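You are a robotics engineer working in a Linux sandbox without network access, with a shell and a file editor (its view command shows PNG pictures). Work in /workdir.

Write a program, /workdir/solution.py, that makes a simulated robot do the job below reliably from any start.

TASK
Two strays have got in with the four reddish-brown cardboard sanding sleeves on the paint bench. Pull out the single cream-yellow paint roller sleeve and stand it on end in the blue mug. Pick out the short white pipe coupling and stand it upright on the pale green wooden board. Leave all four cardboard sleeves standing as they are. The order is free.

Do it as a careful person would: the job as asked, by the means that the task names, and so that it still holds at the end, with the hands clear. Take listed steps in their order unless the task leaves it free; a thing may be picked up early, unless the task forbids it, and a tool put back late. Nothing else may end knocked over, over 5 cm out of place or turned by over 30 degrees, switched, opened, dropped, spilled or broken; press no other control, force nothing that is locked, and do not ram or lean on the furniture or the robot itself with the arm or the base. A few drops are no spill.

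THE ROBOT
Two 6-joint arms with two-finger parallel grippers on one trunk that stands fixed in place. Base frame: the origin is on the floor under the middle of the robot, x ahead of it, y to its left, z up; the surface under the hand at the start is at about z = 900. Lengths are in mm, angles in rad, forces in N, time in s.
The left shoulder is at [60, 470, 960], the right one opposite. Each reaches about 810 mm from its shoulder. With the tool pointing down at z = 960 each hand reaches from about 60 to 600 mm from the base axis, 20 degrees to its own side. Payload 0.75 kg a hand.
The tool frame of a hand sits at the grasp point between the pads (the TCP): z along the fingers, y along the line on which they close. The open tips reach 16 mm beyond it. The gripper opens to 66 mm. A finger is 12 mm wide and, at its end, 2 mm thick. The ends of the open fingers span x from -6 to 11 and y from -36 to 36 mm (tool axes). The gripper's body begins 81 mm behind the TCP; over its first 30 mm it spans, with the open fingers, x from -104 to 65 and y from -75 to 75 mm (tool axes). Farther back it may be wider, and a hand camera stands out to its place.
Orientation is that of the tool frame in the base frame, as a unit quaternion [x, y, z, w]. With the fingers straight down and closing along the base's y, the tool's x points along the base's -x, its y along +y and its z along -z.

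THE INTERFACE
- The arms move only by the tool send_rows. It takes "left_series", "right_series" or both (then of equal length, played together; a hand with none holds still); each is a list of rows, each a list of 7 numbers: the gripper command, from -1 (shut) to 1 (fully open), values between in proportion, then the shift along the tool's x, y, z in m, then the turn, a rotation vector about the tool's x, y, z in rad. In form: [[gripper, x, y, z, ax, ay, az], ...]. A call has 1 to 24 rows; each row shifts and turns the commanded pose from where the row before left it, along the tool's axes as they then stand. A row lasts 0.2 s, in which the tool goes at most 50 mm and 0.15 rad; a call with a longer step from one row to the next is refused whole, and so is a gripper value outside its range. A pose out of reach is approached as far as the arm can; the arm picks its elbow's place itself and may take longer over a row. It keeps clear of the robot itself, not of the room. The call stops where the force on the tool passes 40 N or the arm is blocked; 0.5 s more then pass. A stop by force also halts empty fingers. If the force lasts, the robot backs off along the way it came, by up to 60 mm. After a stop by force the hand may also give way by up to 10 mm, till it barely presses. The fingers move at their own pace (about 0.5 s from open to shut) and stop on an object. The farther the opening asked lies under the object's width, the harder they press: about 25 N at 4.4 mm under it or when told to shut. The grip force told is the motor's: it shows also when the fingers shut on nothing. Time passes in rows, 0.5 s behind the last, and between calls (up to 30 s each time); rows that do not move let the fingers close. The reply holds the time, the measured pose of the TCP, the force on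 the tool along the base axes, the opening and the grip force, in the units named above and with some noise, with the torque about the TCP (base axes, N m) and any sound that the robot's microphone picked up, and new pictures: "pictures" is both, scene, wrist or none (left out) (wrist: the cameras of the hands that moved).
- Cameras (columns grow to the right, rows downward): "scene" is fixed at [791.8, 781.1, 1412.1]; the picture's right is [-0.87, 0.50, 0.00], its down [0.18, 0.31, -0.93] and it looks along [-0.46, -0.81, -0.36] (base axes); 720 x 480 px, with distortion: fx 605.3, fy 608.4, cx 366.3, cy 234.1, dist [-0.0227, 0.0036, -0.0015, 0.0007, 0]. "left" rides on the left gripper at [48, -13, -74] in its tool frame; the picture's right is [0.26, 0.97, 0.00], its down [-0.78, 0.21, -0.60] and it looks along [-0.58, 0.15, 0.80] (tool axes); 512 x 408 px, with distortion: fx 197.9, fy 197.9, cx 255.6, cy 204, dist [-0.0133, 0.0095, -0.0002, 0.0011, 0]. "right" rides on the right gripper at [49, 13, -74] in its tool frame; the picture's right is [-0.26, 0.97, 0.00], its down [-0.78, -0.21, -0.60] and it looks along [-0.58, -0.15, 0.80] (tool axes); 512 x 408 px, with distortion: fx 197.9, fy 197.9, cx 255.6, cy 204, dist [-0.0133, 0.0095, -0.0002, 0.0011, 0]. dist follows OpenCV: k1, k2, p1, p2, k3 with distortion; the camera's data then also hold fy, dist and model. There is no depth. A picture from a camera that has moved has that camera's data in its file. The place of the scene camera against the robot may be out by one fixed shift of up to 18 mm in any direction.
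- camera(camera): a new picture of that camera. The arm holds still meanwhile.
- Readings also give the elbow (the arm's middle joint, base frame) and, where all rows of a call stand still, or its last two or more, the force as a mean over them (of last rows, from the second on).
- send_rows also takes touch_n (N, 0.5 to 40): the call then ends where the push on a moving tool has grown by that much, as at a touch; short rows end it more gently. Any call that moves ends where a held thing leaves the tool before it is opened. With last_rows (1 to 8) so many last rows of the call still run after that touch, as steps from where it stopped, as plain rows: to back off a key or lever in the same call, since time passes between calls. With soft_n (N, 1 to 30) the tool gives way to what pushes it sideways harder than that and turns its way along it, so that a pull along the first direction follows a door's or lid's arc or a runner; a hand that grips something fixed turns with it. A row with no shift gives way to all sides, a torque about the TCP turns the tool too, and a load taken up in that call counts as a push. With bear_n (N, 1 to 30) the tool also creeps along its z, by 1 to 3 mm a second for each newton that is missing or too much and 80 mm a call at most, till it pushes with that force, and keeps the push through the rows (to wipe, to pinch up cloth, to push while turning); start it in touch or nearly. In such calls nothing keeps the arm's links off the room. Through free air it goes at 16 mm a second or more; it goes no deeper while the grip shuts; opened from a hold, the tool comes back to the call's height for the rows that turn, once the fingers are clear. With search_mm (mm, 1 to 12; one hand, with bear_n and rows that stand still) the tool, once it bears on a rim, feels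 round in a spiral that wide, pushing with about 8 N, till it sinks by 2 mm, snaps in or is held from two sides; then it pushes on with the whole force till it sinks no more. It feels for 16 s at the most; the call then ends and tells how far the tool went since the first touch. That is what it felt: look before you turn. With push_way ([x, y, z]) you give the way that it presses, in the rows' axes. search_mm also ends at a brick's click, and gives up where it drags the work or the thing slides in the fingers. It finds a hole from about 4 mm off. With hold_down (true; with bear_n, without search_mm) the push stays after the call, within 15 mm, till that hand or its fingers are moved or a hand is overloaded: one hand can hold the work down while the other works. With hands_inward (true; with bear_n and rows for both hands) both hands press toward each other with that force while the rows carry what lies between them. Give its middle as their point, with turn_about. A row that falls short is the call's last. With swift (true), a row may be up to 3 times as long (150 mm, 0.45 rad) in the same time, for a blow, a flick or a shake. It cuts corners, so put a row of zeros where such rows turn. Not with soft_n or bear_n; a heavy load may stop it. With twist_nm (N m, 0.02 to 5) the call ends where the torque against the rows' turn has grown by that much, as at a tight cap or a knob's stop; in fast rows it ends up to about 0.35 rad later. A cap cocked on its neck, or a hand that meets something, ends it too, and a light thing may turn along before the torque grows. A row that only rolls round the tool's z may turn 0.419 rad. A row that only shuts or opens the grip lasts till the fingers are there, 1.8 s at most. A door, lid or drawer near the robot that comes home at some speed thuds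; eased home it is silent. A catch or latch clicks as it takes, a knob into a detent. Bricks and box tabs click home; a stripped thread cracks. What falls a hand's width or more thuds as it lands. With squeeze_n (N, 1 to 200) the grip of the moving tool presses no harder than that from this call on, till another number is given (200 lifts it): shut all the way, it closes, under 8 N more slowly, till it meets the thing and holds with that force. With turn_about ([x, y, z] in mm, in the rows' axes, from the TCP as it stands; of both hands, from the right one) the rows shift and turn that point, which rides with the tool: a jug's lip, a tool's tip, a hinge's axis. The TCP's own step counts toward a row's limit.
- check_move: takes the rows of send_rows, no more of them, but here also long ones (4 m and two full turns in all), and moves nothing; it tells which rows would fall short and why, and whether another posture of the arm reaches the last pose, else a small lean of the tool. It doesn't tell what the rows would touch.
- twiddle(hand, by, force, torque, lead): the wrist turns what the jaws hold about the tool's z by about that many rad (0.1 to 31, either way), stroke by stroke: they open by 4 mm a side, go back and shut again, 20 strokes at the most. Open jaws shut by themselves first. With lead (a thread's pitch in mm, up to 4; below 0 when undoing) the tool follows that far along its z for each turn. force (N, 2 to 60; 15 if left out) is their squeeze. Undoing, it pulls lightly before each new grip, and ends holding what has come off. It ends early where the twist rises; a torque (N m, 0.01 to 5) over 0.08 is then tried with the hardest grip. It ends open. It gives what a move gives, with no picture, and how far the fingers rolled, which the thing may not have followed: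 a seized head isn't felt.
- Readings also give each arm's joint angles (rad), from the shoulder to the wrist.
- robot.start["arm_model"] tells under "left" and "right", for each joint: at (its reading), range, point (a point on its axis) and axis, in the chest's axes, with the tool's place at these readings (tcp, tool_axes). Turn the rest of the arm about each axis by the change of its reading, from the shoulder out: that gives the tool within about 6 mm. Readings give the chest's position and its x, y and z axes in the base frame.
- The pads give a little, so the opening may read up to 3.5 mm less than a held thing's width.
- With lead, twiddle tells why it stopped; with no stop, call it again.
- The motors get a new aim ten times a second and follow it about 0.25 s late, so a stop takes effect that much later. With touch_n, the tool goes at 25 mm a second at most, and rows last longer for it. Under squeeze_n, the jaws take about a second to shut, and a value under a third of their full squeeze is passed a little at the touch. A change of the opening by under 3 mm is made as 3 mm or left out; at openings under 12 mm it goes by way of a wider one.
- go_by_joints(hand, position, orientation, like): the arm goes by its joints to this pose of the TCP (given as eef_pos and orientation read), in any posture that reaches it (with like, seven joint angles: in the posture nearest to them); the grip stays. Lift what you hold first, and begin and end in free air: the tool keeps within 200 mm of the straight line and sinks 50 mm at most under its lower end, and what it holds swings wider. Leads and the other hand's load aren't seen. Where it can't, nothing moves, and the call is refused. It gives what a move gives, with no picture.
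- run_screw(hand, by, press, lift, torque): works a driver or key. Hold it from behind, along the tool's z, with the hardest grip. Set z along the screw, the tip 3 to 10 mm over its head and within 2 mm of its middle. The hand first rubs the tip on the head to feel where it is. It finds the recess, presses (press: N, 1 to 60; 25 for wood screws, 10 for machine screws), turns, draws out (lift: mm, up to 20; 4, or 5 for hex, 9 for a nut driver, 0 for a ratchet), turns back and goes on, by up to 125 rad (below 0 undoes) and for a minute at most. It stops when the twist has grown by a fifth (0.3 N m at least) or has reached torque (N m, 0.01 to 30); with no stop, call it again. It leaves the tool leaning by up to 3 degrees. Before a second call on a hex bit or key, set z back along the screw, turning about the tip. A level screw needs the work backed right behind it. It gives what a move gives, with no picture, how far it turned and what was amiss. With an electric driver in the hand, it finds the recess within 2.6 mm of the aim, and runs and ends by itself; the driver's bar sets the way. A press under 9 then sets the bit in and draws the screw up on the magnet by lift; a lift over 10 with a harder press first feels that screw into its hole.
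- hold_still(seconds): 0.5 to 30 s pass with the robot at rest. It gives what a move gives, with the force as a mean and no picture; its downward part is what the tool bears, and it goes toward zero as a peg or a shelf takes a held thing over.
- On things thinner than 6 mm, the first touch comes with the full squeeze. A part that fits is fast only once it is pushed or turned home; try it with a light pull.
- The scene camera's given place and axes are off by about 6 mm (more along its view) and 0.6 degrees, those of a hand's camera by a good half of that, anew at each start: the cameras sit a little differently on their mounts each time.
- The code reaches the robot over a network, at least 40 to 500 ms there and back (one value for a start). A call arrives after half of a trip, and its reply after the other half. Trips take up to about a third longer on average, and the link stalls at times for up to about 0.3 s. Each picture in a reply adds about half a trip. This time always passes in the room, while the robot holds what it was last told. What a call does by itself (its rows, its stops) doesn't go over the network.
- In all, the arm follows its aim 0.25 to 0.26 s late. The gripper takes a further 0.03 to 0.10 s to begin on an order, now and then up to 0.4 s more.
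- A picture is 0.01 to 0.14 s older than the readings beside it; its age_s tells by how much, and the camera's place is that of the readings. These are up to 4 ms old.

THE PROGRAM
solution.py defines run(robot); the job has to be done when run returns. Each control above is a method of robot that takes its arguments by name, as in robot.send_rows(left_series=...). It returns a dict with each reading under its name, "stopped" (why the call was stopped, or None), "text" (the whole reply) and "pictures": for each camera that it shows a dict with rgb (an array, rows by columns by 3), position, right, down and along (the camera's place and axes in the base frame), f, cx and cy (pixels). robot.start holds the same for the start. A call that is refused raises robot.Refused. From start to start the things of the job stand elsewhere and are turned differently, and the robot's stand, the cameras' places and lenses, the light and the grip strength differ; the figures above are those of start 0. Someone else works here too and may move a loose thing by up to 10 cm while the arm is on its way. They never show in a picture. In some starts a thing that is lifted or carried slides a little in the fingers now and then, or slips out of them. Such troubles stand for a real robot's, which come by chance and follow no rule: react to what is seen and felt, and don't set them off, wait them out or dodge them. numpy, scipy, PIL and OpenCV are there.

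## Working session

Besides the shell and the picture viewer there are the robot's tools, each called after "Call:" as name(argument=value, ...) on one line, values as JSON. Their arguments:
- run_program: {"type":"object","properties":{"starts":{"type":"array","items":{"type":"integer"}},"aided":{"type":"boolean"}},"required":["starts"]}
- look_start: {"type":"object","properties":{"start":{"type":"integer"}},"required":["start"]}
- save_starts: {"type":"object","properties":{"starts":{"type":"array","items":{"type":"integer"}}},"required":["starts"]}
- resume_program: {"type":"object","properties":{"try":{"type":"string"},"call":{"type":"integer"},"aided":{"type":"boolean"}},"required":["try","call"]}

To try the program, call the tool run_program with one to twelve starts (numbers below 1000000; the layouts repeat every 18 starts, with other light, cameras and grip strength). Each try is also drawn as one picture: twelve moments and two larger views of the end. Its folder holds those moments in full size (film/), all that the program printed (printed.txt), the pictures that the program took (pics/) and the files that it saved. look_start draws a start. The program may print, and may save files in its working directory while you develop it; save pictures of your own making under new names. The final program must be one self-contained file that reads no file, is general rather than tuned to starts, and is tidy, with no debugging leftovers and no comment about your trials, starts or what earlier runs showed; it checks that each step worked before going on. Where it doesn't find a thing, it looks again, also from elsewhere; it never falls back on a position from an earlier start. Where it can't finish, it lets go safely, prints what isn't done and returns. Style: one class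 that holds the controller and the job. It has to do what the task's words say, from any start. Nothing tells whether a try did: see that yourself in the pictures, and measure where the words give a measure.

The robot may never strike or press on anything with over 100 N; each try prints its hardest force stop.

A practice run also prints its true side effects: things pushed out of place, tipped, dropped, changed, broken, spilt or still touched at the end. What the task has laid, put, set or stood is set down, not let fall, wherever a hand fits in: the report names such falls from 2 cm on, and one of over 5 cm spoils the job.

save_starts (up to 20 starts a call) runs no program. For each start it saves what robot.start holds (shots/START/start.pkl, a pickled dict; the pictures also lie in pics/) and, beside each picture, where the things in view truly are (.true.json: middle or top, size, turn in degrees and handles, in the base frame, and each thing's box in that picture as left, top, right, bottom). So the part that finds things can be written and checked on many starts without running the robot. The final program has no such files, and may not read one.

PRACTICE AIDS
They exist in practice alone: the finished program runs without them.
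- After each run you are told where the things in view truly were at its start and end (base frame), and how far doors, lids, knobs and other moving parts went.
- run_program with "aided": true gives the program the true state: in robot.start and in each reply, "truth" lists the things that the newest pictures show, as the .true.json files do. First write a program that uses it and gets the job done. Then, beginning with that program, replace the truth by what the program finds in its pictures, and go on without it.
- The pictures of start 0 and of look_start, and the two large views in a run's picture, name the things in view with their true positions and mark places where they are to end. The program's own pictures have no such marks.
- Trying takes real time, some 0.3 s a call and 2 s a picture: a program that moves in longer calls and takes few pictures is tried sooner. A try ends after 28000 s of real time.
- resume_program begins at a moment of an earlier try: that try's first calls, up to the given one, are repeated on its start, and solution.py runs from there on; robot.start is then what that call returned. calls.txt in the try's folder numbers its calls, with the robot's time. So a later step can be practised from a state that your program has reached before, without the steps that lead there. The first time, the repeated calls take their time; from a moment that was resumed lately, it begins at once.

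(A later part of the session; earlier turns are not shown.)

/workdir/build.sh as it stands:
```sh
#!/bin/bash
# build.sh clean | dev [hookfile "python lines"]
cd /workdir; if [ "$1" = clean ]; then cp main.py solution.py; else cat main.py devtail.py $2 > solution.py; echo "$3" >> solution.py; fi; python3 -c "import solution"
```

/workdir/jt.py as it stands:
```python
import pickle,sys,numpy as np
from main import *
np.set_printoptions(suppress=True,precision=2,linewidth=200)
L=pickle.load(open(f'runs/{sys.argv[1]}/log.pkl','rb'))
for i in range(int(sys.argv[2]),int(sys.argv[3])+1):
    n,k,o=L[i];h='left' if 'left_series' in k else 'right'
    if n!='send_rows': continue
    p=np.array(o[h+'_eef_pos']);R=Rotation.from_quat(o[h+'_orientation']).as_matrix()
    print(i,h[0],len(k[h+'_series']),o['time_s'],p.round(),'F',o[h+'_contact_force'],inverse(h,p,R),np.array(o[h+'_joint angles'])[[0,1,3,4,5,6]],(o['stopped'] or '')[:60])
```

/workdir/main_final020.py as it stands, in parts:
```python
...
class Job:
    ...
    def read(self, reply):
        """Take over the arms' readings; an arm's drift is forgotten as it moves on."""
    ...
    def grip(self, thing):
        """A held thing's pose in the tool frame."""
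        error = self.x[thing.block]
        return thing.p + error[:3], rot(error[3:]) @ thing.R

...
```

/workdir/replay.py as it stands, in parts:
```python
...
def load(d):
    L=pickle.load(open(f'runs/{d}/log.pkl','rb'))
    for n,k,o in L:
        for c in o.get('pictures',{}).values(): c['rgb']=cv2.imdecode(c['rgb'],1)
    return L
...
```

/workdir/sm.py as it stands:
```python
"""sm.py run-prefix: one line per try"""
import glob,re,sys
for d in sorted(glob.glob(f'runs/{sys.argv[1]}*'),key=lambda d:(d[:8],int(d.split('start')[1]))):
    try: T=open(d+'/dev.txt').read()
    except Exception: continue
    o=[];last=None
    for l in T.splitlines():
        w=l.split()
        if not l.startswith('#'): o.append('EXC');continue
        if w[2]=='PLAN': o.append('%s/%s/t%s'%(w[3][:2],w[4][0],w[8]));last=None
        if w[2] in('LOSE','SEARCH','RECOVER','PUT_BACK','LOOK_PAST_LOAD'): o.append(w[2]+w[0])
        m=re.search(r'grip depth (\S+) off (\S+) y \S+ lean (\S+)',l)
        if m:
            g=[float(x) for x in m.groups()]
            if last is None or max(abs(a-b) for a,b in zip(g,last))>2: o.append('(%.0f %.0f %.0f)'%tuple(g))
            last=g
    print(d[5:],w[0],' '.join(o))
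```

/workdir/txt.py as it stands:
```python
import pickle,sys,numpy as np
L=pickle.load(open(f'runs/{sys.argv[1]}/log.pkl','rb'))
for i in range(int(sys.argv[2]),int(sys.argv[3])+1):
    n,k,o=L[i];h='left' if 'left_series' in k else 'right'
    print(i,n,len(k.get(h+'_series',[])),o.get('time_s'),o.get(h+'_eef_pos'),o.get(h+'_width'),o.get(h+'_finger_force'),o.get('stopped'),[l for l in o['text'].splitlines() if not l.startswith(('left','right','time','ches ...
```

View /workdir/pics/a.png

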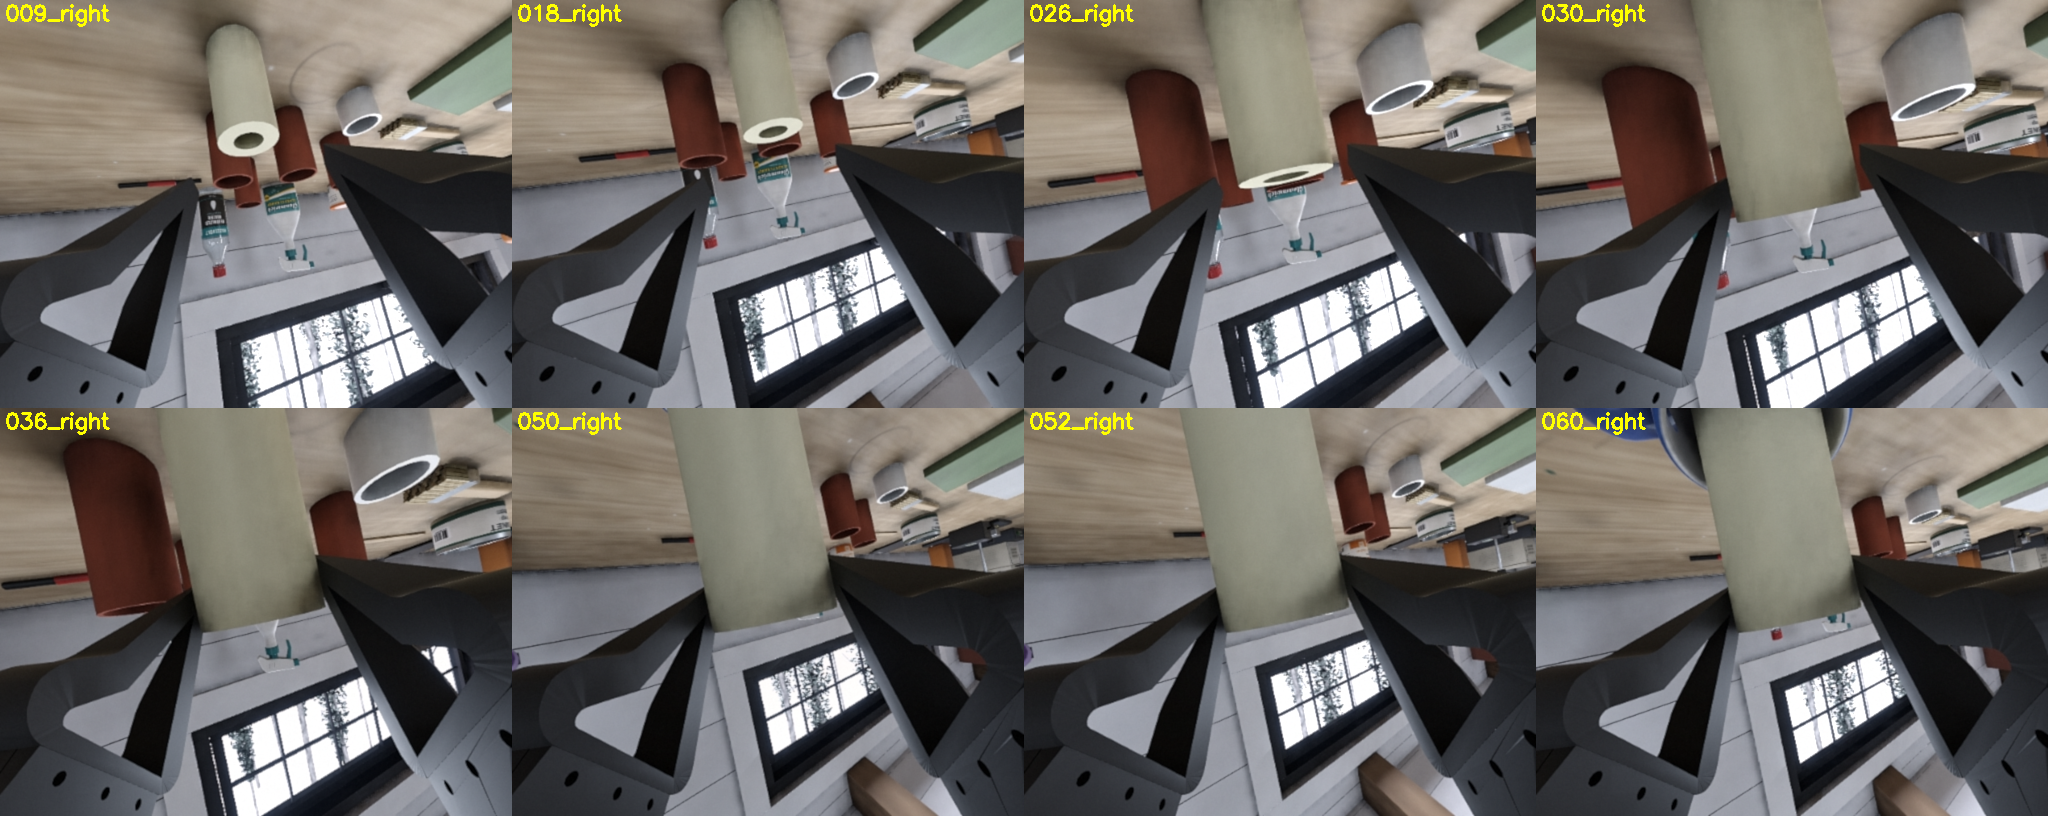

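```bash
cd /workdir && cat > hook_lean.py <<'E'
def HOOK(job,rec):
    """dev test: steep grips for the roller"""
    plan,hold=job.plan,job.best_hold
    def steep(load,keep):
        if load.kind=='roller':
            for thr in(62,56,53,50):
                def h(hand,grip,*a):
                    r=hold(hand,grip,*a)
                    if -grip[1][2,2]>np.cos(np.radians(thr)): r.cost=np.inf
                    return r
                job.best_hold=h;r=plan(load,keep);job.best_hold=hold
                if r and r.base: return r
        return plan(load,keep)
    job.plan=steep
E
./build.sh dev hook_lean.py
```

```text
(no output)
```

Call:
run_program(starts=[1015,259,277,255,273,253,261,265], aided=true)

```text
start 1015: the program ran to its end; ended at 125 s after 68 calls; force stops 0; side effects: none; picture: runs/023_start1015/film.png
truly, at the start (base frame, mm): small roller sleeve middle [631.0, -145.0, 950.0], turned 27.0 degrees; mug middle [560.0, -354.0, 947.0], turned -70.0 degrees; drain coupling middle [667.0, 49.0, 922.0], turned 121.0 degrees; old painted drawer front middle [529.0, 218.0, 909.0], turned 174.0 degrees; sanding sleeve middle [732.0, -138.0, 950.0], turned -13.0 degrees; sanding sleeve middle [717.0, -43.0, 950.0], turned -134.0 degrees; sanding sleeve middle [870.0, -75.0, 950.0], turned -119.0 degrees; sanding sleeve middle [768.0, 93.0, 950.0], turned 13.0 degrees; primed drawer front middle [556.0, 500.0, 909.0], turned -88.0 degrees; grout sponge middle [478.0, 780.0, 916.0]
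truly, at the end (base frame, mm): small roller sleeve middle [554.0, -334.0, 957.0], turned 125.0 degrees; mug middle [560.0, -354.0, 947.0], turned -70.0 degrees; drain coupling middle [532.0, 218.0, 940.0], turned 152.0 degrees; old painted drawer front middle [529.0, 218.0, 909.0], turned 174.0 degrees; sanding sleeve middle [732.0, -138.0, 950.0], turned -13.0 degrees; sanding sleeve middle [717.0, -43.0, 950.0], turned -134.0 degrees; sanding sleeve middle [870.0, -75.0, 950.0], turned -119.0 degrees; sanding sleeve middle [768.0, 93.0, 950.0], turned 13.0 degrees; sanding pad middle [498.0, -520.0, 914.0], turned -80.0 degrees; primed drawer front middle [556.0, 500.0, 909.0], turned -88.0 degrees
truly, parts that move: finishing drawer slides from 0 (shut) to 340 (open) mm: 0 at the start, 0 to 0 on the way, 0 at the end; water spray bottle trigger turns from 0 (shut) to 20 (open) degrees: -0 at the start, -0 to -0 on the way, -0 at the end; masking drawer slides from 0 (shut) to 340 (open) mm: 0 at the start, 0 to 0 on the way, 0 at the end

start 259: the program ran to its end; ended at 157 s after 80 calls; force stops 0; side effects: none; picture: runs/023_start259/film.png
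truly, at the start (base frame, mm): small roller sleeve middle [631.0, -145.0, 950.0], turned 27.0 degrees; mug middle [560.0, -354.0, 947.0], turned -70.0 degrees; drain coupling middle [667.0, 49.0, 922.0], turned 121.0 degrees; old painted drawer front middle [529.0, 218.0, 909.0], turned 174.0 degrees; sanding sleeve middle [732.0, -138.0, 950.0], turned -13.0 degrees; sanding sleeve middle [717.0, -43.0, 950.0], turned -134.0 degrees; sanding sleeve middle [870.0, -75.0, 950.0], turned -119.0 degrees; sanding sleeve middle [768.0, 93.0, 950.0], turned 13.0 degrees; primed drawer front middle [556.0, 500.0, 909.0], turned -88.0 degrees; grout sponge middle [478.0, 780.0, 916.0]
truly, at the end (base frame, mm): small roller sleeve middle [554.0, -333.0, 957.0], turned 135.0 degrees; mug middle [560.0, -353.0, 947.0], turned -70.0 degrees; drain coupling middle [530.0, 217.0, 940.0], turned 149.0 degrees; old painted drawer front middle [529.0, 218.0, 909.0], turned 174.0 degrees; sanding sleeve middle [732.0, -138.0, 950.0], turned -13.0 degrees; sanding sleeve middle [717.0, -43.0, 950.0], turned -134.0 degrees; sanding sleeve middle [870.0, -75.0, 950.0], turned -119.0 degrees; sanding sleeve middle [768.0, 93.0, 950.0], turned 13.0 degrees; sanding pad middle [498.0, -520.0, 914.0], turned -80.0 degrees; primed drawer front middle [556.0, 500.0, 909.0], turned -88.0 degrees
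truly, parts that move: finishing drawer slides from 0 (shut) to 340 (open) mm: 0 at the start, 0 to 0 on the way, 0 at the end; water spray bottle trigger turns from 0 (shut) to 20 (open) degrees: -0 at the start, -0 to -0 on the way, -0 at the end; masking drawer slides from 0 (shut) to 340 (open) mm: 0 at the start, 0 to 0 on the way, 0 at the end

start 277: the program ran to its end; ended at 128 s after 78 calls; force stops 0; side effects: none; picture: runs/023_start277/film.png
truly, at the start (base frame, mm): small roller sleeve middle [631.0, -145.0, 950.0], turned 27.0 degrees; mug middle [560.0, -354.0, 947.0], turned -70.0 degrees; drain coupling middle [667.0, 49.0, 922.0], turned 121.0 degrees; old painted drawer front middle [529.0, 218.0, 909.0], turned 174.0 degrees; sanding sleeve middle [732.0, -138.0, 950.0], turned -13.0 degrees; sanding sleeve middle [717.0, -43.0, 950.0], turned -134.0 degrees; sanding sleeve middle [870.0, -75.0, 950.0], turned -119.0 degrees; sanding sleeve middle [768.0, 93.0, 950.0], turned 13.0 degrees; primed drawer front middle [556.0, 500.0, 909.0], turned -88.0 degrees; grout sponge middle [478.0, 780.0, 916.0]
truly, at the end (base frame, mm): small roller sleeve middle [553.0, -338.0, 957.0], turned 135.0 degrees; mug middle [558.0, -353.0, 947.0], turned -74.0 degrees; drain coupling middle [528.0, 218.0, 940.0], turned 143.0 degrees; old painted drawer front middle [529.0, 218.0, 909.0], turned 174.0 degrees; sanding sleeve middle [732.0, -138.0, 950.0], turned -13.0 degrees; sanding sleeve middle [717.0, -43.0, 950.0], turned -134.0 degrees; sanding sleeve middle [870.0, -75.0, 950.0], turned -119.0 degrees; sanding sleeve middle [768.0, 93.0, 950.0], turned 13.0 degrees; sanding pad middle [498.0, -520.0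, 914.0], turned -80.0 degrees; primed drawer front middle [556.0, 500.0, 909.0], turned -88.0 degrees
truly, parts that move: finishing drawer slides from 0 (shut) to 340 (open) mm: 0 at the start, 0 to 0 on the way, 0 at the end; water spray bottle trigger turns from 0 (shut) to 20 (open) degrees: -0 at the start, -0 to -0 on the way, -0 at the end; masking drawer slides from 0 (shut) to 340 (open) mm: 0 at the start, 0 to 0 on the way, 0 at the end

start 255: the program ran to its end; ended at 127 s after 65 calls; force stops 0; side effects: none; picture: runs/023_start255/film.png
truly, at the start (base frame, mm): small roller sleeve middle [551.0, -110.0, 950.0], turned -33.0 degrees; mug middle [633.0, -266.0, 947.0], turned -120.0 degrees; drain coupling middle [640.0, 22.0, 922.0], turned 58.0 degrees; old painted drawer front middle [493.0, 237.0, 909.0], turned 33.0 degrees; sanding sleeve middle [706.0, -107.0, 950.0], turned 12.0 degrees; sanding sleeve middle [731.0, -23.0, 950.0], turned 91.0 degrees; sanding sleeve middle [816.0, -60.0, 950.0], turned 180.0 degrees; sanding sleeve middle [780.0, 169.0, 950.0], turned -19.0 degrees; primed drawer front middle [544.0, 550.0, 909.0], turned -88.0 degrees; sanding pad middle [448.0, -470.0, 914.0], turned -80.0 degrees
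truly, at the end (base frame, mm): small roller sleeve middle [645.0, -253.0, 957.0], turned -34.0 degrees; mug middle [633.0, -266.0, 947.0], turned -120.0 degrees; drain coupling middle [494.0, 235.0, 940.0], turned 147.0 degrees; old painted drawer front middle [493.0, 237.0, 909.0], turned 33.0 degrees; sanding sleeve middle [706.0, -107.0, 950.0], turned 12.0 degrees; sanding sleeve middle [731.0, -23.0, 950.0], turned 91.0 degrees; sanding sleeve middle [816.0, -60.0, 950.0], turned 180.0 degrees; sanding sleeve middle [780.0, 169.0, 950.0], turned -19.0 degrees; sanding pad middle [448.0, -470.0, 914.0], turned -80.0 degrees; primed drawer front middle [544.0, 550.0, 909.0], turned -88.0 degrees
truly, parts that move: finishing drawer slides from 0 (shut) to 340 (open) mm: 0 at the start, 0 to 0 on the way, 0 at the end; heat gun trigger slides from 0 (shut) to 8 (open) mm: -0 at the start, -0 to -0 on the way, -0 at the end; water spray bottle trigger turns from 0 (shut) to 20 (open) degrees: -0 at the start, -0 to -0 on the way, -0 at the end; masking drawer slides from 0 (shut) to 340 (open) mm: 0 at the start, 0 to 0 on the way, 0 at the end

start 273: the program ran to its end; ended at 149 s after 70 calls; force stops 0; side effects: none; picture: runs/023_start273/film.png
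truly, at the start (base frame, mm): small roller sleeve middle [551.0, -110.0, 950.0], turned -32.0 degrees; mug middle [633.0, -266.0, 947.0], turned -120.0 degrees; drain coupling middle [640.0, 22.0, 922.0], turned 58.0 degrees; old painted drawer front middle [493.0, 237.0, 909.0], turned 34.0 degrees; sanding sleeve middle [706.0, -107.0, 950.0], turned 12.0 degrees; sanding sleeve middle [731.0, -23.0, 950.0], turned 91.0 degrees; sanding sleeve middle [816.0, -60.0, 950.0], turned 180.0 degrees; sanding sleeve middle [780.0, 169.0, 950.0], turned -19.0 degrees; primed drawer front middle [544.0, 550.0, 909.0], turned -88.0 degrees
truly, at the end (base frame, mm): small roller sleeve middle [643.0, -252.0, 957.0], turned -30.0 degrees; mug middle [633.0, -266.0, 947.0], turned -120.0 degrees; drain coupling middle [494.0, 236.0, 940.0], turned 147.0 degrees; old painted drawer front middle [493.0, 237.0, 909.0], turned 33.0 degrees; sanding sleeve middle [706.0, -107.0, 950.0], turned 12.0 degrees; sanding sleeve middle [731.0, -23.0, 950.0], turned 91.0 degrees; sanding sleeve middle [816.0, -60.0, 950.0], turned 180.0 degrees; sanding sleeve middle [780.0, 169.0, 950.0], turned -19.0 degrees; sanding pad middle [448.0, -470.0, 914.0], turned -80.0 degrees; primed drawer front middle [544.0, 550.0, 909.0], turned -88.0 degrees
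truly, parts that move: finishing drawer slides from 0 (shut) to 340 (open) mm: 0 at the start, 0 to 0 on the way, 0 at the end; heat gun trigger slides from 0 (shut) to 8 (open) mm: -0 at the start, -0 to -0 on the way, -0 at the end; water spray bottle trigger turns from 0 (shut) to 20 (open) degrees: -0 at the start, -0 to -0 on the way, -0 at the end; masking drawer slides from 0 (shut) to 340 (open) mm: 0 at the start, 0 to 0 on the way, 0 at the end

start 253: the program ran to its end; ended at 117 s after 66 calls; force stops 0; side effects: none; picture: runs/023_start253/film.png
truly, at the start (base frame, mm): small roller sleeve middle [584.0, -164.0, 950.0], turned -110.0 degrees; mug middle [532.0, -287.0, 947.0], turned 31.0 degrees; drain coupling middle [562.0, -40.0, 922.0], turned 78.0 degrees; old painted drawer front middle [476.0, 204.0, 909.0], turned -97.0 degrees; sanding sleeve middle [797.0, -210.0, 950.0], turned 20.0 degrees; sanding sleeve middle [735.0, 19.0, 950.0], turned -165.0 degrees; sanding sleeve middle [846.0, -44.0, 950.0], turned -168.0 degrees; sanding sleeve middle [849.0, 144.0, 950.0], turned 31.0 degrees; primed drawer front middle [575.0, 550.0, 909.0], turned -88.0 degrees; sanding pad middle [498.0, -470.0, 914.0], turned -80.0 degrees
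truly, at the end (base frame, mm): small roller sleeve middle [517.0, -295.0, 957.0], turned -148.0 degrees; mug middle [532.0, -287.0, 947.0], turned 31.0 degrees; drain coupling middle [477.0, 204.0, 940.0], turned 63.0 degrees; old painted drawer front middle [476.0, 204.0, 909.0], turned -97.0 degrees; sanding sleeve middle [797.0, -210.0, 950.0], turned 20.0 degrees; sanding sleeve middle [735.0, 19.0, 950.0], turned -165.0 degrees; sanding sleeve middle [846.0, -44.0, 950.0], turned -168.0 degrees; sanding sleeve middle [849.0, 144.0, 950.0], turned 31.0 degrees; sanding pad middle [498.0, -470.0, 914.0], turned -80.0 degrees; primed drawer front middle [575.0, 550.0, 909.0], turned -88.0 degrees
truly, parts that move: finishing drawer slides from 0 (shut) to 340 (open) mm: 0 at the start, 0 to 0 on the way, 0 at the end; masking drawer slides from 0 (shut) to 340 (open) mm: 0 at the start, 0 to 0 on the way, 0 at the end

start 261: the program ran to its end; ended at 116 s after 74 calls; force stops 0; side effects: none; picture: runs/023_start261/film.png
truly, at the start (base frame, mm): small roller sleeve middle [537.0, -91.0, 950.0], turned 148.0 degrees; mug middle [541.0, -191.0, 947.0], turned -171.0 degrees; drain coupling middle [519.0, 68.0, 922.0], turned 16.0 degrees; old painted drawer front middle [510.0, 255.0, 909.0], turned 180.0 degrees; sanding sleeve middle [655.0, -91.0, 950.0], turned 4.0 degrees; sanding sleeve middle [657.0, -10.0, 950.0], turned -176.0 degrees; sanding sleeve middle [770.0, -65.0, 950.0], turned 180.0 degrees; sanding sleeve middle [845.0, 43.0, 950.0], turned 4.0 degrees
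truly, at the end (base frame, mm): small roller sleeve middle [560.0, -189.0, 957.0], turned 134.0 degrees; mug middle [541.0, -191.0, 947.0], turned -171.0 degrees; drain coupling middle [511.0, 257.0, 940.0], turned 31.0 degrees; old painted drawer front middle [510.0, 255.0, 909.0], turned 180.0 degrees; sanding sleeve middle [655.0, -91.0, 950.0], turned 4.0 degrees; sanding sleeve middle [657.0, -10.0, 950.0], turned -176.0 degrees; sanding sleeve middle [770.0, -65.0, 950.0], turned 180.0 degrees; sanding sleeve middle [845.0, 43.0, 950.0], turned 4.0 degrees; sanding pad middle [498.0, -420.0, 914.0], turned -80.0 degrees; primed drawer front middle [498.0, 545.0, 909.0], turned -88.0 degrees
truly, parts that move: finishing drawer slides from 0 (shut) to 340 (open) mm: 0 at the start, 0 to 0 on the way, 0 at the end

start 265: the program ran to its end; ended at 168 s after 107 calls; force stops 3, the hardest at 40 N; side effects: none; picture: runs/023_start265/film.png
truly, at the start (base frame, mm): small roller sleeve middle [550.0, -159.0, 950.0], turned -180.0 degrees; mug middle [531.0, -309.0, 947.0], turned 47.0 degrees; drain coupling middle [627.0, -21.0, 922.0], turned -33.0 degrees; old painted drawer front middle [476.0, 144.0, 909.0], turned -164.0 degrees; sanding sleeve middle [681.0, -188.0, 950.0], turned 159.0 degrees; sanding sleeve middle [720.0, -22.0, 950.0], turned -133.0 degrees; sanding sleeve middle [849.0, -85.0, 950.0], turned 28.0 degrees; sanding sleeve middle [777.0, 91.0, 950.0], turned -131.0 degrees; primed drawer front middle [528.0, 500.0, 909.0], turned -88.0 degrees; sanding pad middle [448.0, -520.0, 914.0], turned -80.0 degrees; grout sponge middle [428.0, 780.0, 916.0]
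truly, at the end (base frame, mm): small roller sleeve middle [522.0, -323.0, 957.0], turned -45.0 degrees; mug middle [531.0, -309.0, 947.0], turned 47.0 degrees; drain coupling middle [476.0, 146.0, 940.0], turned -26.0 degrees; old painted drawer front middle [476.0, 144.0, 909.0], turned -164.0 degrees; sanding sleeve middle [681.0, -188.0, 950.0], turned 159.0 degrees; sanding sleeve middle [720.0, -22.0, 950.0], turned -133.0 degrees; sanding sleeve middle [849.0, -85.0, 950.0], turned 28.0 degrees; sanding sleeve middle [777.0, 91.0, 950.0], turned -131.0 degrees; sanding pad middle [448.0, -520.0, 914.0], turned -80.0 degrees; primed drawer front middle [528.0, 500.0, 909.0], turned -88.0 degrees
truly, parts that move: finishing drawer slides from 0 (shut) to 340 (open) mm: 0 at the start, 0 to 0 on the way, 0 at the end; heat gun trigger slides from 0 (shut) to 8 (open) mm: -0 at the start, -0 to -0 on the way, -0 at the end; water spray bottle trigger turns from 0 (shut) to 20 (open) degrees: -0 at the start, -0 to -0 on the way, -0 at the end; masking drawer slides from 0 (shut) to 340 (open) mm: 0 at the start, 0 to 0 on the way, 0 at the end
```

```bash
cd /workdir && cp main_final020.py solution.py; python3 au.py 023; python3 sm.py 023; python3 sl.py 023; grep -E "RELEASE|FINGERS|depth" runs/023_start277/dev.txt | cut -c1-170 | head -12
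```

```text
023_start1015 | elbow>0.44 pitch>0.46 roll<1.19 F<37
023_start253 | elbow>0.45 pitch>0.52 roll<1.20 F<31
023_start255 | elbow>0.42 pitch>0.36 roll<1.15 F<33
023_start259 | elbow>0.45 pitch>0.44 roll<1.16 F<38
023_start261 | elbow>0.42 pitch>0.82 roll<1.17 F<33
023_start265 | elbow>0.43 pitch>0.31 roll<1.17 F<39 | #85 STOP ['at 40 N'] elbow 0.47 | #87 STOP ['at 40 N'] elbow 0.50 | #91 STOP ['at 40 N'] elbow 0.48 | #55 glide 2mm n5 | #92 glide 5mm n8
023_start273 | elbow>0.42 pitch>0.35 roll<1.17 F<35
023_start277 | elbow>0.41 pitch>0.43 roll<1.17 F<32 | #54 glide 3mm n5
023_start253 #66 ro/r/t63 (14 0 63) co/l/t48 (20 -0 48)
023_start255 #65 ro/r/t63 (14 0 64) co/l/t54 (22 -0 54)
023_start259 #80 ro/r/t63 (14 -1 63) (13 -1 61) (10 0 60) (7 -1 58) co/l/t51 (21 0 51) (22 -2 50)
023_start261 #74 SEARCH#0 ro/r/t63 (14 1 63) co/l/t24 (20 -0 24)
023_start265 #107 ro/r/t63 (14 -0 64) co/r/t57 (19 -1 57) (24 -9 55) (21 -7 57) (13 15 63) (18 -2 56)
023_start273 #70 ro/r/t63 (14 -1 64) co/l/t54 (22 -0 54)
023_start277 #78 ro/r/t63 (15 -1 64) (13 -3 48) co/l/t51 (21 -2 48)
023_start1015 #68 ro/r/t63 (14 -0 63) co/l/t51 (20 -2 51)
023_start1015 ro 4@8s 8@13s | co 6@8s
023_start253 ro 4@15s | co
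023_start255 ro | co 8@10s
023_start259 ro 6@15s 10@22s | co 6@8s
023_start265 ro 6@18s | co
023_start273 ro | co 8@13s
023_start277 ro 7@12s | co 4@8s
16 carries
#19 29s FINGERS 0 55.0 32.7
#21 31s LOOK mu?551,-332,948 e3,-4,-1 | ro 628,-140,966 t1.1 e4,-5,-0 | grip depth 15.0 off -0.8 y 0.1 lean 63.6 roll -0.1 | bo?523,223,909 e6,-5,0 | co?664,55,923 e3,-6,
#26 50s LOOK mu 553,-333,948 e0,-3,-1 | ro 547,-332,1071 t1.1 e2,0,1 | grip depth 14.4 off -1.3 y -0.4 lean 64.2 roll 0.1 | bo 522,222,909 e7,-4,0 | co 665,54,923 e2,-5,-
#29 53s LOOK mu?554,-333,948 e-0,-3,-1 | ro?554,-333,1074 e2,1,1 | grip depth 14.4 off -1.3 y -0.5 lean 64.2 roll 0.1 | bo?523,222,909 e6,-4,0 | co?665,55,923 e2,-6,-1 | 
#30 53s LOOK mu 553,-333,948 e0,-3,-1 | ro 554,-333,1074 t1.4 e2,1,1 | grip depth 14.3 off -1.0 y -0.5 lean 65.6 roll 0.1 | bo 522,222,909 e7,-4,0 | co 665,54,923 e2,-5,-
#33 57s LOOK mu?554,-333,948 e1,6,7 | ro?554,-334,1024 e1,7,2 | grip depth 14.3 off -1.0 y -0.5 lean 65.6 roll 0.1 | bo?523,222,909 e6,-4,0 | co?665,54,923 e2,-5,-1 | sl 
#34 57s LOOK mu?554,-333,948 e1,6,7 | ro 554,-325,1024 t17.2 e1,-2,2 | grip depth 13.2 off -2.9 y -0.8 lean 48.2 roll 0.5 | bo 523,222,909 e6,-4,0 | co 665,54,923 e2,-5,-
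#37 63s RELEASE right
#38 64s FINGERS 59.3 58.8 0.1
#59 100s FINGERS 0 54.0 32.2
#61 102s LOOK mu?553,-334,948 e-0,-1,-1 | ro?553,-336,957 e-0,-2,0 | bo?525,223,909 e4,-5,0 | co 666,55,942 t2.3 e1,-6,-1 | grip depth 21.1 off -1.8 y -0.3 lean 48.4 roll
#65 108s LOOK mu 553,-334,948 e-0,-1,-1 | ro 553,-337,957 e-0,-1,0 | bo 525,223,909 e4,-5,0 | co 523,222,974 e2,-5,-1 | grip depth 20.7 off -2.3 y -0.1 lean 48.8 roll -0.
```

```bash
cd /workdir && grep -E "^#(2[6-9]|3[0-9]) " runs/023_start277/dev.txt | cut -c1-250; python3 txt.py 023_start277 25 39 | cut -c1-130; python3 jt.py 023_start277 29 37
```

```text
#26 50s LOOK mu 553,-333,948 e0,-3,-1 | ro 547,-332,1071 t1.1 e2,0,1 | grip depth 14.4 off -1.3 y -0.4 lean 64.2 roll 0.1 | bo 522,222,909 e7,-4,0 | co 665,54,923 e2,-5,-1 | sl 4
#26 50s       r:ro69/44/- s:mu90/90/- s:ro68/61/- s:bo94/94/- s:co94/94/-
#28 52s   glide r [ 552.9 -338.5 1116.2] err [0.8 0.3 0.7] 0.5deg n 2 F [-10.1, 0.9, -0.7] w 55.0
#29 53s LOOK mu?554,-333,948 e-0,-3,-1 | ro?554,-333,1074 e2,1,1 | grip depth 14.4 off -1.3 y -0.5 lean 64.2 roll 0.1 | bo?523,222,909 e6,-4,0 | co?665,55,923 e2,-6,-1 | sl 4
#29 53s       r:ro60/38/- r:ro*58/25/- r:ro*62/38/- r:ro*21/13/-
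#30 53s LOOK mu 553,-333,948 e0,-3,-1 | ro 554,-333,1074 t1.4 e2,1,1 | grip depth 14.3 off -1.0 y -0.5 lean 65.6 roll 0.1 | bo 522,222,909 e7,-4,0 | co 665,54,923 e2,-5,-1 | sl 4
#30 53s       s:mu89/89/- s:ro69/63/- s:bo95/95/- s:co94/94/-
#32 56s   glide r [ 553.2 -339.1 1067.1] err [ 0.1 -0.7 -1.7] 0.4deg n 2 F [-23.0, 2.7, -5.7] w 54.8
#33 57s LOOK mu?554,-333,948 e1,6,7 | ro?554,-334,1024 e1,7,2 | grip depth 14.3 off -1.0 y -0.5 lean 65.6 roll 0.1 | bo?523,222,909 e6,-4,0 | co?665,54,923 e2,-5,-1 | sl 4
#33 57s       r:ro35/21/- r:ro*46/29/- r:ro*39/21/-
#34 57s LOOK mu?554,-333,948 e1,6,7 | ro 554,-325,1024 t17.2 e1,-2,2 | grip depth 13.2 off -2.9 y -0.8 lean 48.2 roll 0.5 | bo 523,222,909 e6,-4,0 | co 665,54,923 e2,-5,-1 | sl 4
#34 57s       s:mu63/53/- s:ro42/28/- s:bo95/95/- s:co92/92/- s:mu*76/64/- s:mu*79/67/- s:mu*76/64/- s:ro*48/34/- s:ro*50/35/- s:ro*99/51/- s:mu*78/66/- s:mu*71/50/- s:mu*67/46/-
#37 63s   glide r [ 552.9 -335.  1013.9] err [-0.6 -1.3  0.1] 0.3deg n 3 F [25.4, 1.2, 0.4] w 54.8
#37 63s RELEASE right
#38 64s FINGERS 59.3 58.8 0.1
#39 66s   glide r [ 551.9 -340.4 1059. ] err [-0.9 -2.4 -3.1] 0.5deg n 1 F [-3.1, 1.2, -8.4] w 58.8
25 send_rows 11 48.8 [550.3, -337.0, 1113.7] 55.0 32.4 None  [('small', [549.0, -332.0, 1072.0]), ('drain', [667.0, 49.0, 922.0])]
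26 send_rows 1 49.5 [550.3, -336.9, 1113.4] 55.0 31.3 None  [('small', [549.0, -332.0, 1072.0]), ('drain', [667.0, 49.0, 922.0])]
27 send_rows 2 51.1 [552.5, -337.6, 1120.6] 55.0 32.1 None  [('small', [552.0, -332.0, 1079.0]), ('drain', [667.0, 49.0, 922.0])]
28 send_rows 2 52.0 [556.3, -338.0, 1117.0] 55.0 32.0 None  [('small', [556.0, -332.0, 1076.0]), ('drain', [667.0, 49.0, 922.0])]
29 send_rows 1 52.8 [556.6, -337.9, 1116.5] 55.0 32.3 None  [('small', [556.0, -332.0, 1075.0]), ('drain', [667.0, 49.0, 922.0])]
30 camera 0 None None None None None  [('small', [556.0, -332.0, 1075.0]), ('drain', [667.0, 49.0, 922.0])]
31 send_rows 5 55.3 [554.4, -339.0, 1068.9] 55.0 31.7 None  [('small', [553.0, -326.0, 1029.0]), ('drain', [667.0, 49.0, 922.0])]
32 send_rows 2 56.5 [555.7, -339.5, 1065.3] 54.8 31.7 None  [('small', [555.0, -327.0, 1025.0]), ('drain', [667.0, 49.0, 922.0])]
33 send_rows 1 57.2 [556.5, -339.6, 1065.3] 54.8 31.6 None  [('small', [555.0, -327.0, 1026.0]), ('drain', [667.0, 49.0, 922.0])]
34 camera 0 None None None None None  [('small', [555.0, -327.0, 1026.0]), ('drain', [667.0, 49.0, 922.0])]
35 send_rows 10 61.3 [557.0, -332.1, 1009.4] 54.8 31.6 None  [('small', [556.0, -331.0, 967.0]), ('drain', [667.0, 49.0, 922.0])]
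36 send_rows 2 62.3 [555.3, -334.6, 1009.5] 54.8 31.7 None  [('small', [554.0, -334.0, 967.0]), ('drain', [667.0, 49.0, 922.0])]
37 send_rows 2 63.2 [554.5, -336.0, 1013.3] 54.8 31.2 None  [('small', [553.0, -336.0, 971.0]), ('drain', [667.0, 49.0, 922.0])]
38 send_rows 2 64.2 [554.0, -336.4, 1015.0] 58.8 0.1 None  [('small', [553.0, -338.0, 957.0]), ('drain', [667.0, 49.0, 922.0])]
39 send_rows 5 65.7 [553.1, -342.4, 1055.3] 58.8 0.1 None  [('small', [553.0, -338.0, 957.0]), ('drain', [667.0, 49.0, 922.0])]
29 r 1 52.8 [ 557. -338. 1116.] F [-23.8, 3.7, -8.1] [-0.09  0.7   0.83  1.11  1.67 -1.53] [-0.09  0.51  1.02  1.11  1.67 -1.53] 
31 r 5 55.3 [ 554. -339. 1069.] F [5.3, -2.1, 6.6] [-0.1   0.71  0.99  1.12  1.6  -1.68] [-0.1   0.51  1.19  1.12  1.6  -1.69] 
32 r 2 56.5 [ 556. -340. 1065.] F [-23.0, 2.7, -5.7] [-0.1   0.72  0.98  1.12  1.61 -1.68] [-0.1   0.52  1.18  1.12  1.61 -1.68] 
33 r 1 57.2 [ 556. -340. 1065.] F [-22.8, 2.5, -4.8] [-0.1   0.72  0.98  1.12  1.61 -1.68] [-0.1   0.53  1.18  1.12  1.61 -1.68] 
35 r 10 61.3 [ 557. -332. 1009.] F [25.5, -0.2, 1.8] [-0.02  0.72  1.01  0.84  1.49 -1.65] [-0.02  0.53  1.2   0.84  1.49 -1.66] 
36 r 2 62.3 [ 555. -335. 1010.] F [25.6, 2.1, 1.1] [-0.02  0.72  1.01  0.83  1.49 -1.65] [-0.02  0.52  1.2   0.83  1.49 -1.66] 
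37 r 2 63.2 [ 554. -336. 1013.] F [25.4, 1.2, 0.4] [-0.03  0.71  1.01  0.83  1.5  -1.65] [-0.03  0.51  1.21  0.83  1.5  -1.65] 
```

```bash
cd /workdir && awk '/PLAN coupling/{f=1} f' runs/023_start265/dev.txt | sed -E 's/mu.[-0-9,]+ e[-0-9,]+ \| ro.[-0-9,]+( t[0-9.]+)? e[-0-9,]+ \| //' | cut -c1-200 | head -70
```

```text
#36 71s PLAN coupling right cost 4.0 tilt 57 az 53 board [ 34.   61.9  40.   34.4  28.  -44.5]
#36 71s travel right [568.7 -99.5 994.8]
#39 78s   glide r [568.7 -99.5 994.8] err [-1.3  0.2  1.1] 0.5deg n 2 F [-10.4, -4.8, 1.5] w 65.5
#40 79s LOOK bo 480,149,909 e-4,-5,0 | co 630,-18,922 e-3,-3,-0 | sl 4
#40 79s       r:fi95/95/- r:bo76/41/- r:co91/91/- s:mu84/69/- s:ro88/53/- s:bo93/53/- s:co97/79/-
#42 83s   glide r [595.  -64.3 965.9] err [-0.6  1.5 -0.2] 0.3deg n 2 F [-2.7, -3.0, -4.5] w 65.5
#43 84s LOOK bo 479,150,909 e-3,-6,0 | co 630,-19,922 e-3,-2,-0 | sl 4
#43 84s       r:fi97/91/- r:bo77/37/- r:co87/87/-
#44 86s   glide r [610.1 -44.5 949.6] err [-0.1 -0.2  0.9] 0.2deg n 1 F [-21.1, -13.4, 1.0] w 65.5
#45 86s LOOK bo 516,213,909 e-40,-69,0 | co 630,-19,922 e-3,-2,-0 | sl 4
#45 86s       r:fi94/87/- r:bo62/27/- r:co77/77/- r:bo*78/39/- r:bo*73/41/-
#47 90s   glide r [626.2 -23.2 932.4] err [ 0.2  1.2 -0.4] 0.3deg n 2 F [-22.2, -14.9, 0.1] w 65.5
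#48 90s LOOK bo?516,212,909 e-40,-68,0 | co?630,-19,923 e-3,-2,-1 | sl 4
#48 90s       r:fi99/87/- r:co64/57/- r:bo*33/9/- r:bo*73/19/- r:bo*22/7/- r:co*67/60/- r:co*65/39/- r:co*65/55/-
#49 90s LOOK bo?516,212,909 e-40,-68,0 | co?630,-19,923 e-3,-2,-1 | sl 4
#49 90s       s:mu88/73/- s:ro90/53/- s:bo*82/34/- s:bo*91/39/- s:bo*75/28/- s:co*0/0/- s:co*0/0/-
#50 90s LOOK bo 480,148,909 e-4,-4,0 | co?630,-19,922 e-3,-2,-0 | sl 4
#50 90s       l:fi99/99/- l:bo32/28/- l:bo*99/53/-
#55 97s   glide r [626.6 -23.9 932.4] err [ 1.3 -0.2  0.8] 0.4deg n 5 F [27.0, 16.2, -4.4] w 65.5
#56 98s FINGERS 0 51.7 22.1
#57 100s   glide r [628.3 -25.7 958.2] err [-1.   0.  -3.5] 0.4deg n 1 F [-0.8, -0.1, -9.7] w 51.7
#58 100s LOOK bo 478,150,909 e-2,-6,-0 | co?630,-22,945 e-2,-2,0 | grip depth 19.2 off -0.7 y 1.2 lean 57.2 roll -0.2 | sl 4
#58 100s       r:bo81/32/- r:co64/57/- r:co*34/29/- r:co*55/42/- r:co*24/18/-
#59 100s LOOK bo 479,150,909 e-3,-6,-0 | co?630,-22,944 e-2,-2,2 | grip depth 19.2 off -0.7 y 1.2 lean 57.2 roll -0.2 | sl 4
#59 100s       s:mu87/72/- s:ro88/53/- s:bo95/42/- s:co*53/22/- s:co*0/0/- s:co*0/0/-
#60 100s LOOK bo 479,150,909 e-3,-6,-0 | co?631,-22,944 e-2,-2,2 | grip depth 19.2 off -0.7 y 1.2 lean 57.2 roll -0.2 | sl 4
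#60 100s       l:fi99/99/- l:bo99/51/-
#60 100s STAND right board
#60 100s travel right [476.9 144.7 980.4]
#63 108s   glide r [476.9 144.7 980.4] err [0.2 0.5 1.8] 0.7deg n 1 F [4.1, 6.5, 7.2] w 51.7
#64 109s LOOK bo 478,147,909 e-2,-3,-0 | co 475,145,977 t3.9 e2,4,-5 | grip depth 24.0 off -9.2 y 2.1 lean 54.6 roll -2.1 | sl 4
#64 109s       r:bo88/28/- r:co68/52/- s:mu90/74/- s:ro90/54/- s:bo92/90/- s:co99/22/-
#64 109s travel right [448.  118.6 975.7]
#66 112s   glide r [448.  118.6 975.7] err [ 0.8 -1.3 -0.4] 0.4deg n 1 F [17.7, 27.1, 0.0] w 51.7
#67 112s LOOK bo 478,146,909 e-2,-2,-0 | co?445,116,970 e3,4,-5 | grip depth 24.0 off -9.2 y 2.1 lean 54.6 roll -2.1 | sl 4
#67 112s       r:bo74/32/- r:co51/36/- s:mu90/74/- s:ro90/54/- s:bo91/83/- s:co82/20/- r:co*28/20/- r:co*23/17/- r:co*49/44/- s:co*82/20/- s:co*93/21/- s:co*45/33/-
#68 112s LOOK bo 479,145,909 e-3,-1,0 | co 449,118,967 t3.1 e-1,1,-2 | grip depth 21.4 off -6.6 y 2.5 lean 57.3 roll -2.3 | sl 4
#68 112s       l:fi99/97/- l:bo99/42/- l:co91/77/-
#69 115s   glide r [447.9 114.1 978. ] err [-0.7  0.3  1.6] 0.3deg n 1 F [16.3, 26.2, -1.2] w 51.7
#70 116s LOOK bo 479,145,909 e-3,-1,0 | co 446,115,972 t0.9 e-2,2,-2 | grip depth 21.6 off -5.5 y 1.4 lean 56.8 roll -2.3 | sl 4
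#70 116s       r:bo78/34/- r:co66/47/-
#72 118s   glide r [446.8 114.1 956.8] err [ 0.1 -0.2 -0.4] 0.4deg n 2 F [3.1, 4.6, 7.1] w 51.7
#73 119s LOOK bo 479,145,909 e-3,-1,0 | co 459,130,937 t5.6 e-14,-13,8 | grip depth 12.7 off 14.8 y -2.5 lean 62.6 roll -3.9 | sl 4
#73 119s       r:bo72/34/- r:co44/31/- r:co*31/25/- r:co*54/30/- r:co*73/44/-
#73 119s travel right [471.1 125.1 986.1]
#75 123s   glide r [446.7 114.  998.1] err [-0.3  0.7  1.6] 0.3deg n 1 F [5.5, 9.4, -5.1] w 51.7
#77 126s   glide r [471.1 125.1 986.1] err [ 1.3 -0.7 -3.4] 0.3deg n 1 F [-15.0, -15.6, 0.4] w 51.7
#78 127s LOOK bo 479,145,909 e-3,-1,0 | co?481,145,969 e-10,-15,6 | grip depth 12.7 off 14.8 y -2.5 lean 62.6 roll -3.9 | sl 4
#78 127s       r:bo69/25/- r:co51/36/- s:mu94/78/- s:ro94/56/- s:bo91/78/- r:co*35/31/- r:co*65/50/- r:co*28/26/- s:co*79/21/- s:co*65/20/- s:co*0/0/-
#79 127s LOOK bo 479,145,909 e-3,-1,0 | co 475,129,974 t7.3 e-4,1,1 | grip depth 18.4 off -2.5 y -1.6 lean 55.8 roll -1.8 | sl 4
#79 127s       l:fi99/99/- l:bo99/42/- l:co84/76/- l:co*85/73/-
#79 127s travel right [475.8 143.1 981.1]
#81 130s   glide r [472.  125.2 997.3] err [ 0.1 -0.4 -1.1] 0.5deg n 1 F [-0.4, -0.6, -9.6] w 51.7
#83 134s   glide r [475.8 143.1 981.1] err [ 0.4 -0.4 -1.9] 0.5deg n 1 F [-13.0, -18.4, -0.5] w 51.7
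#84 134s LOOK bo 479,145,909 e-3,-1,0 | co 479,147,970 t1.4 e-4,-0,-1 | grip depth 19.8 off -1.2 y -0.8 lean 56.5 roll -0.7 | sl 4
#84 134s       r:bo83/28/- r:co82/76/- s:mu92/75/- s:ro90/54/- s:bo94/90/- s:co99/22/-
#92 144s   glide r [476.2 141.3 979.6] err [-0.8  0.3 -4.9] 0.8deg n 8 F [-15.0, -20.1, -5.9] w 51.7
#93 145s LOOK bo 479,145,909 e-3,-1,0 | co 479,145,965 t0.8 e-4,-0,-1 | grip depth 19.6 off -1.0 y -0.8 lean 56.7 roll -0.7 | sl 4
#93 145s       r:bo84/30/- r:co80/76/-
#96 148s   glide r [476.1 141.1 958.8] err [ 0.7 -0.5  1.1] 0.3deg n 3 F [-8.1, -12.0, -7.5] w 51.7
#97 149s LOOK bo 479,145,909 e-3,-1,0 | co 480,145,950 t1.2 e-4,0,-0 | grip depth 19.1 off -1.4 y -0.7 lean 57.7 roll -0.5 | sl 4
#97 149s       r:bo84/30/- r:co66/57/-
#98 150s   glide r [476.4 141.3 949.6] err [-0.4  0.7  1.3] 0.8deg n 1 F [19.8, 26.2, 1.5] w 51.5
#98 150s RELEASE right
#99 151s FINGERS 66.0 65.5 0.1
#101 154s   glide r [473.2 137.6 992.6] err [0.5 0.3 2.8] 0.7deg n 2 F [23.2, 30.9, 1.9] w 65.5
#102 156s   glide r [ 442.    82.2 1039.4] err [-3.2  3.7  3.2] 0.3deg n 1 F [16.3, 22.9, 2.2] w 65.5
#103 157s LOOK bo 479,145,909 e-3,-1,0 | co 480,146,941 e-4,0,-1 | sl 4
#103 157s       r:fi92/76/- r:bo99/39/- r:co94/94/- s:mu90/74/- s:ro88/53/- s:bo97/88/- s:co92/91/-
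#103 157s travel right [ 270. -410. 1170.]
```

```bash
cd /workdir && cmp main_final020.py solution.py && echo same && wc -l solution.py && python3 -c "import ast;ast.parse(open('solution.py').read());print('ok')" && grep -nE "truth|open\(|pickle|imwrite|\.save|debug|trial|start [0-9]" solution.py; grep -n "^class \|^def " solution.py
```

```text
same
1176 solution.py
ok
54:def dot(a, b):
58:def norm(v):
62:def unit(v):
66:def turned(R, v):
70:def rot(vector):
74:def rotvec(R):
78:def about(axis, angle):
83:def leaning(heading, lean):
88:def levered(J, lever):
93:def variances(deviations):
97:def cylinder_gap(points, p, R, radius, height):
105:def cylinder_hides(eye, points, p, R, radius, height):
118:def forward(hand, q):
130:def inverse(hand, p, R):
144:def reading_error(hand, q):
154:def allowed(q, leeway=0):
158:def strain(q):
164:def subdivided(hand, stations, pace):
175:def finger_points(width):
186:def hand_points(width):
195:def hand_cylinders(p, R, width):
203:def tube_points(kind):
212:def tube_outline(kind, p, R, eye):
244:def board_outline(p, R, eye):
254:def finger_outline(p, R, width):
266:def project(view, points):
277:def framed(view, pixels):
281:def sample(image, pixels):
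288:def edge_pixels(view, points, way, out):
295:def pixels_per_mm(view, points):
299:def band(x, low, high, soft):
303:def colour_maps(rgb, bare):
320:def nearest_edges(view, kind, pixels, normal, sort, reach):
346:class Job:
1175:def run(robot):
```

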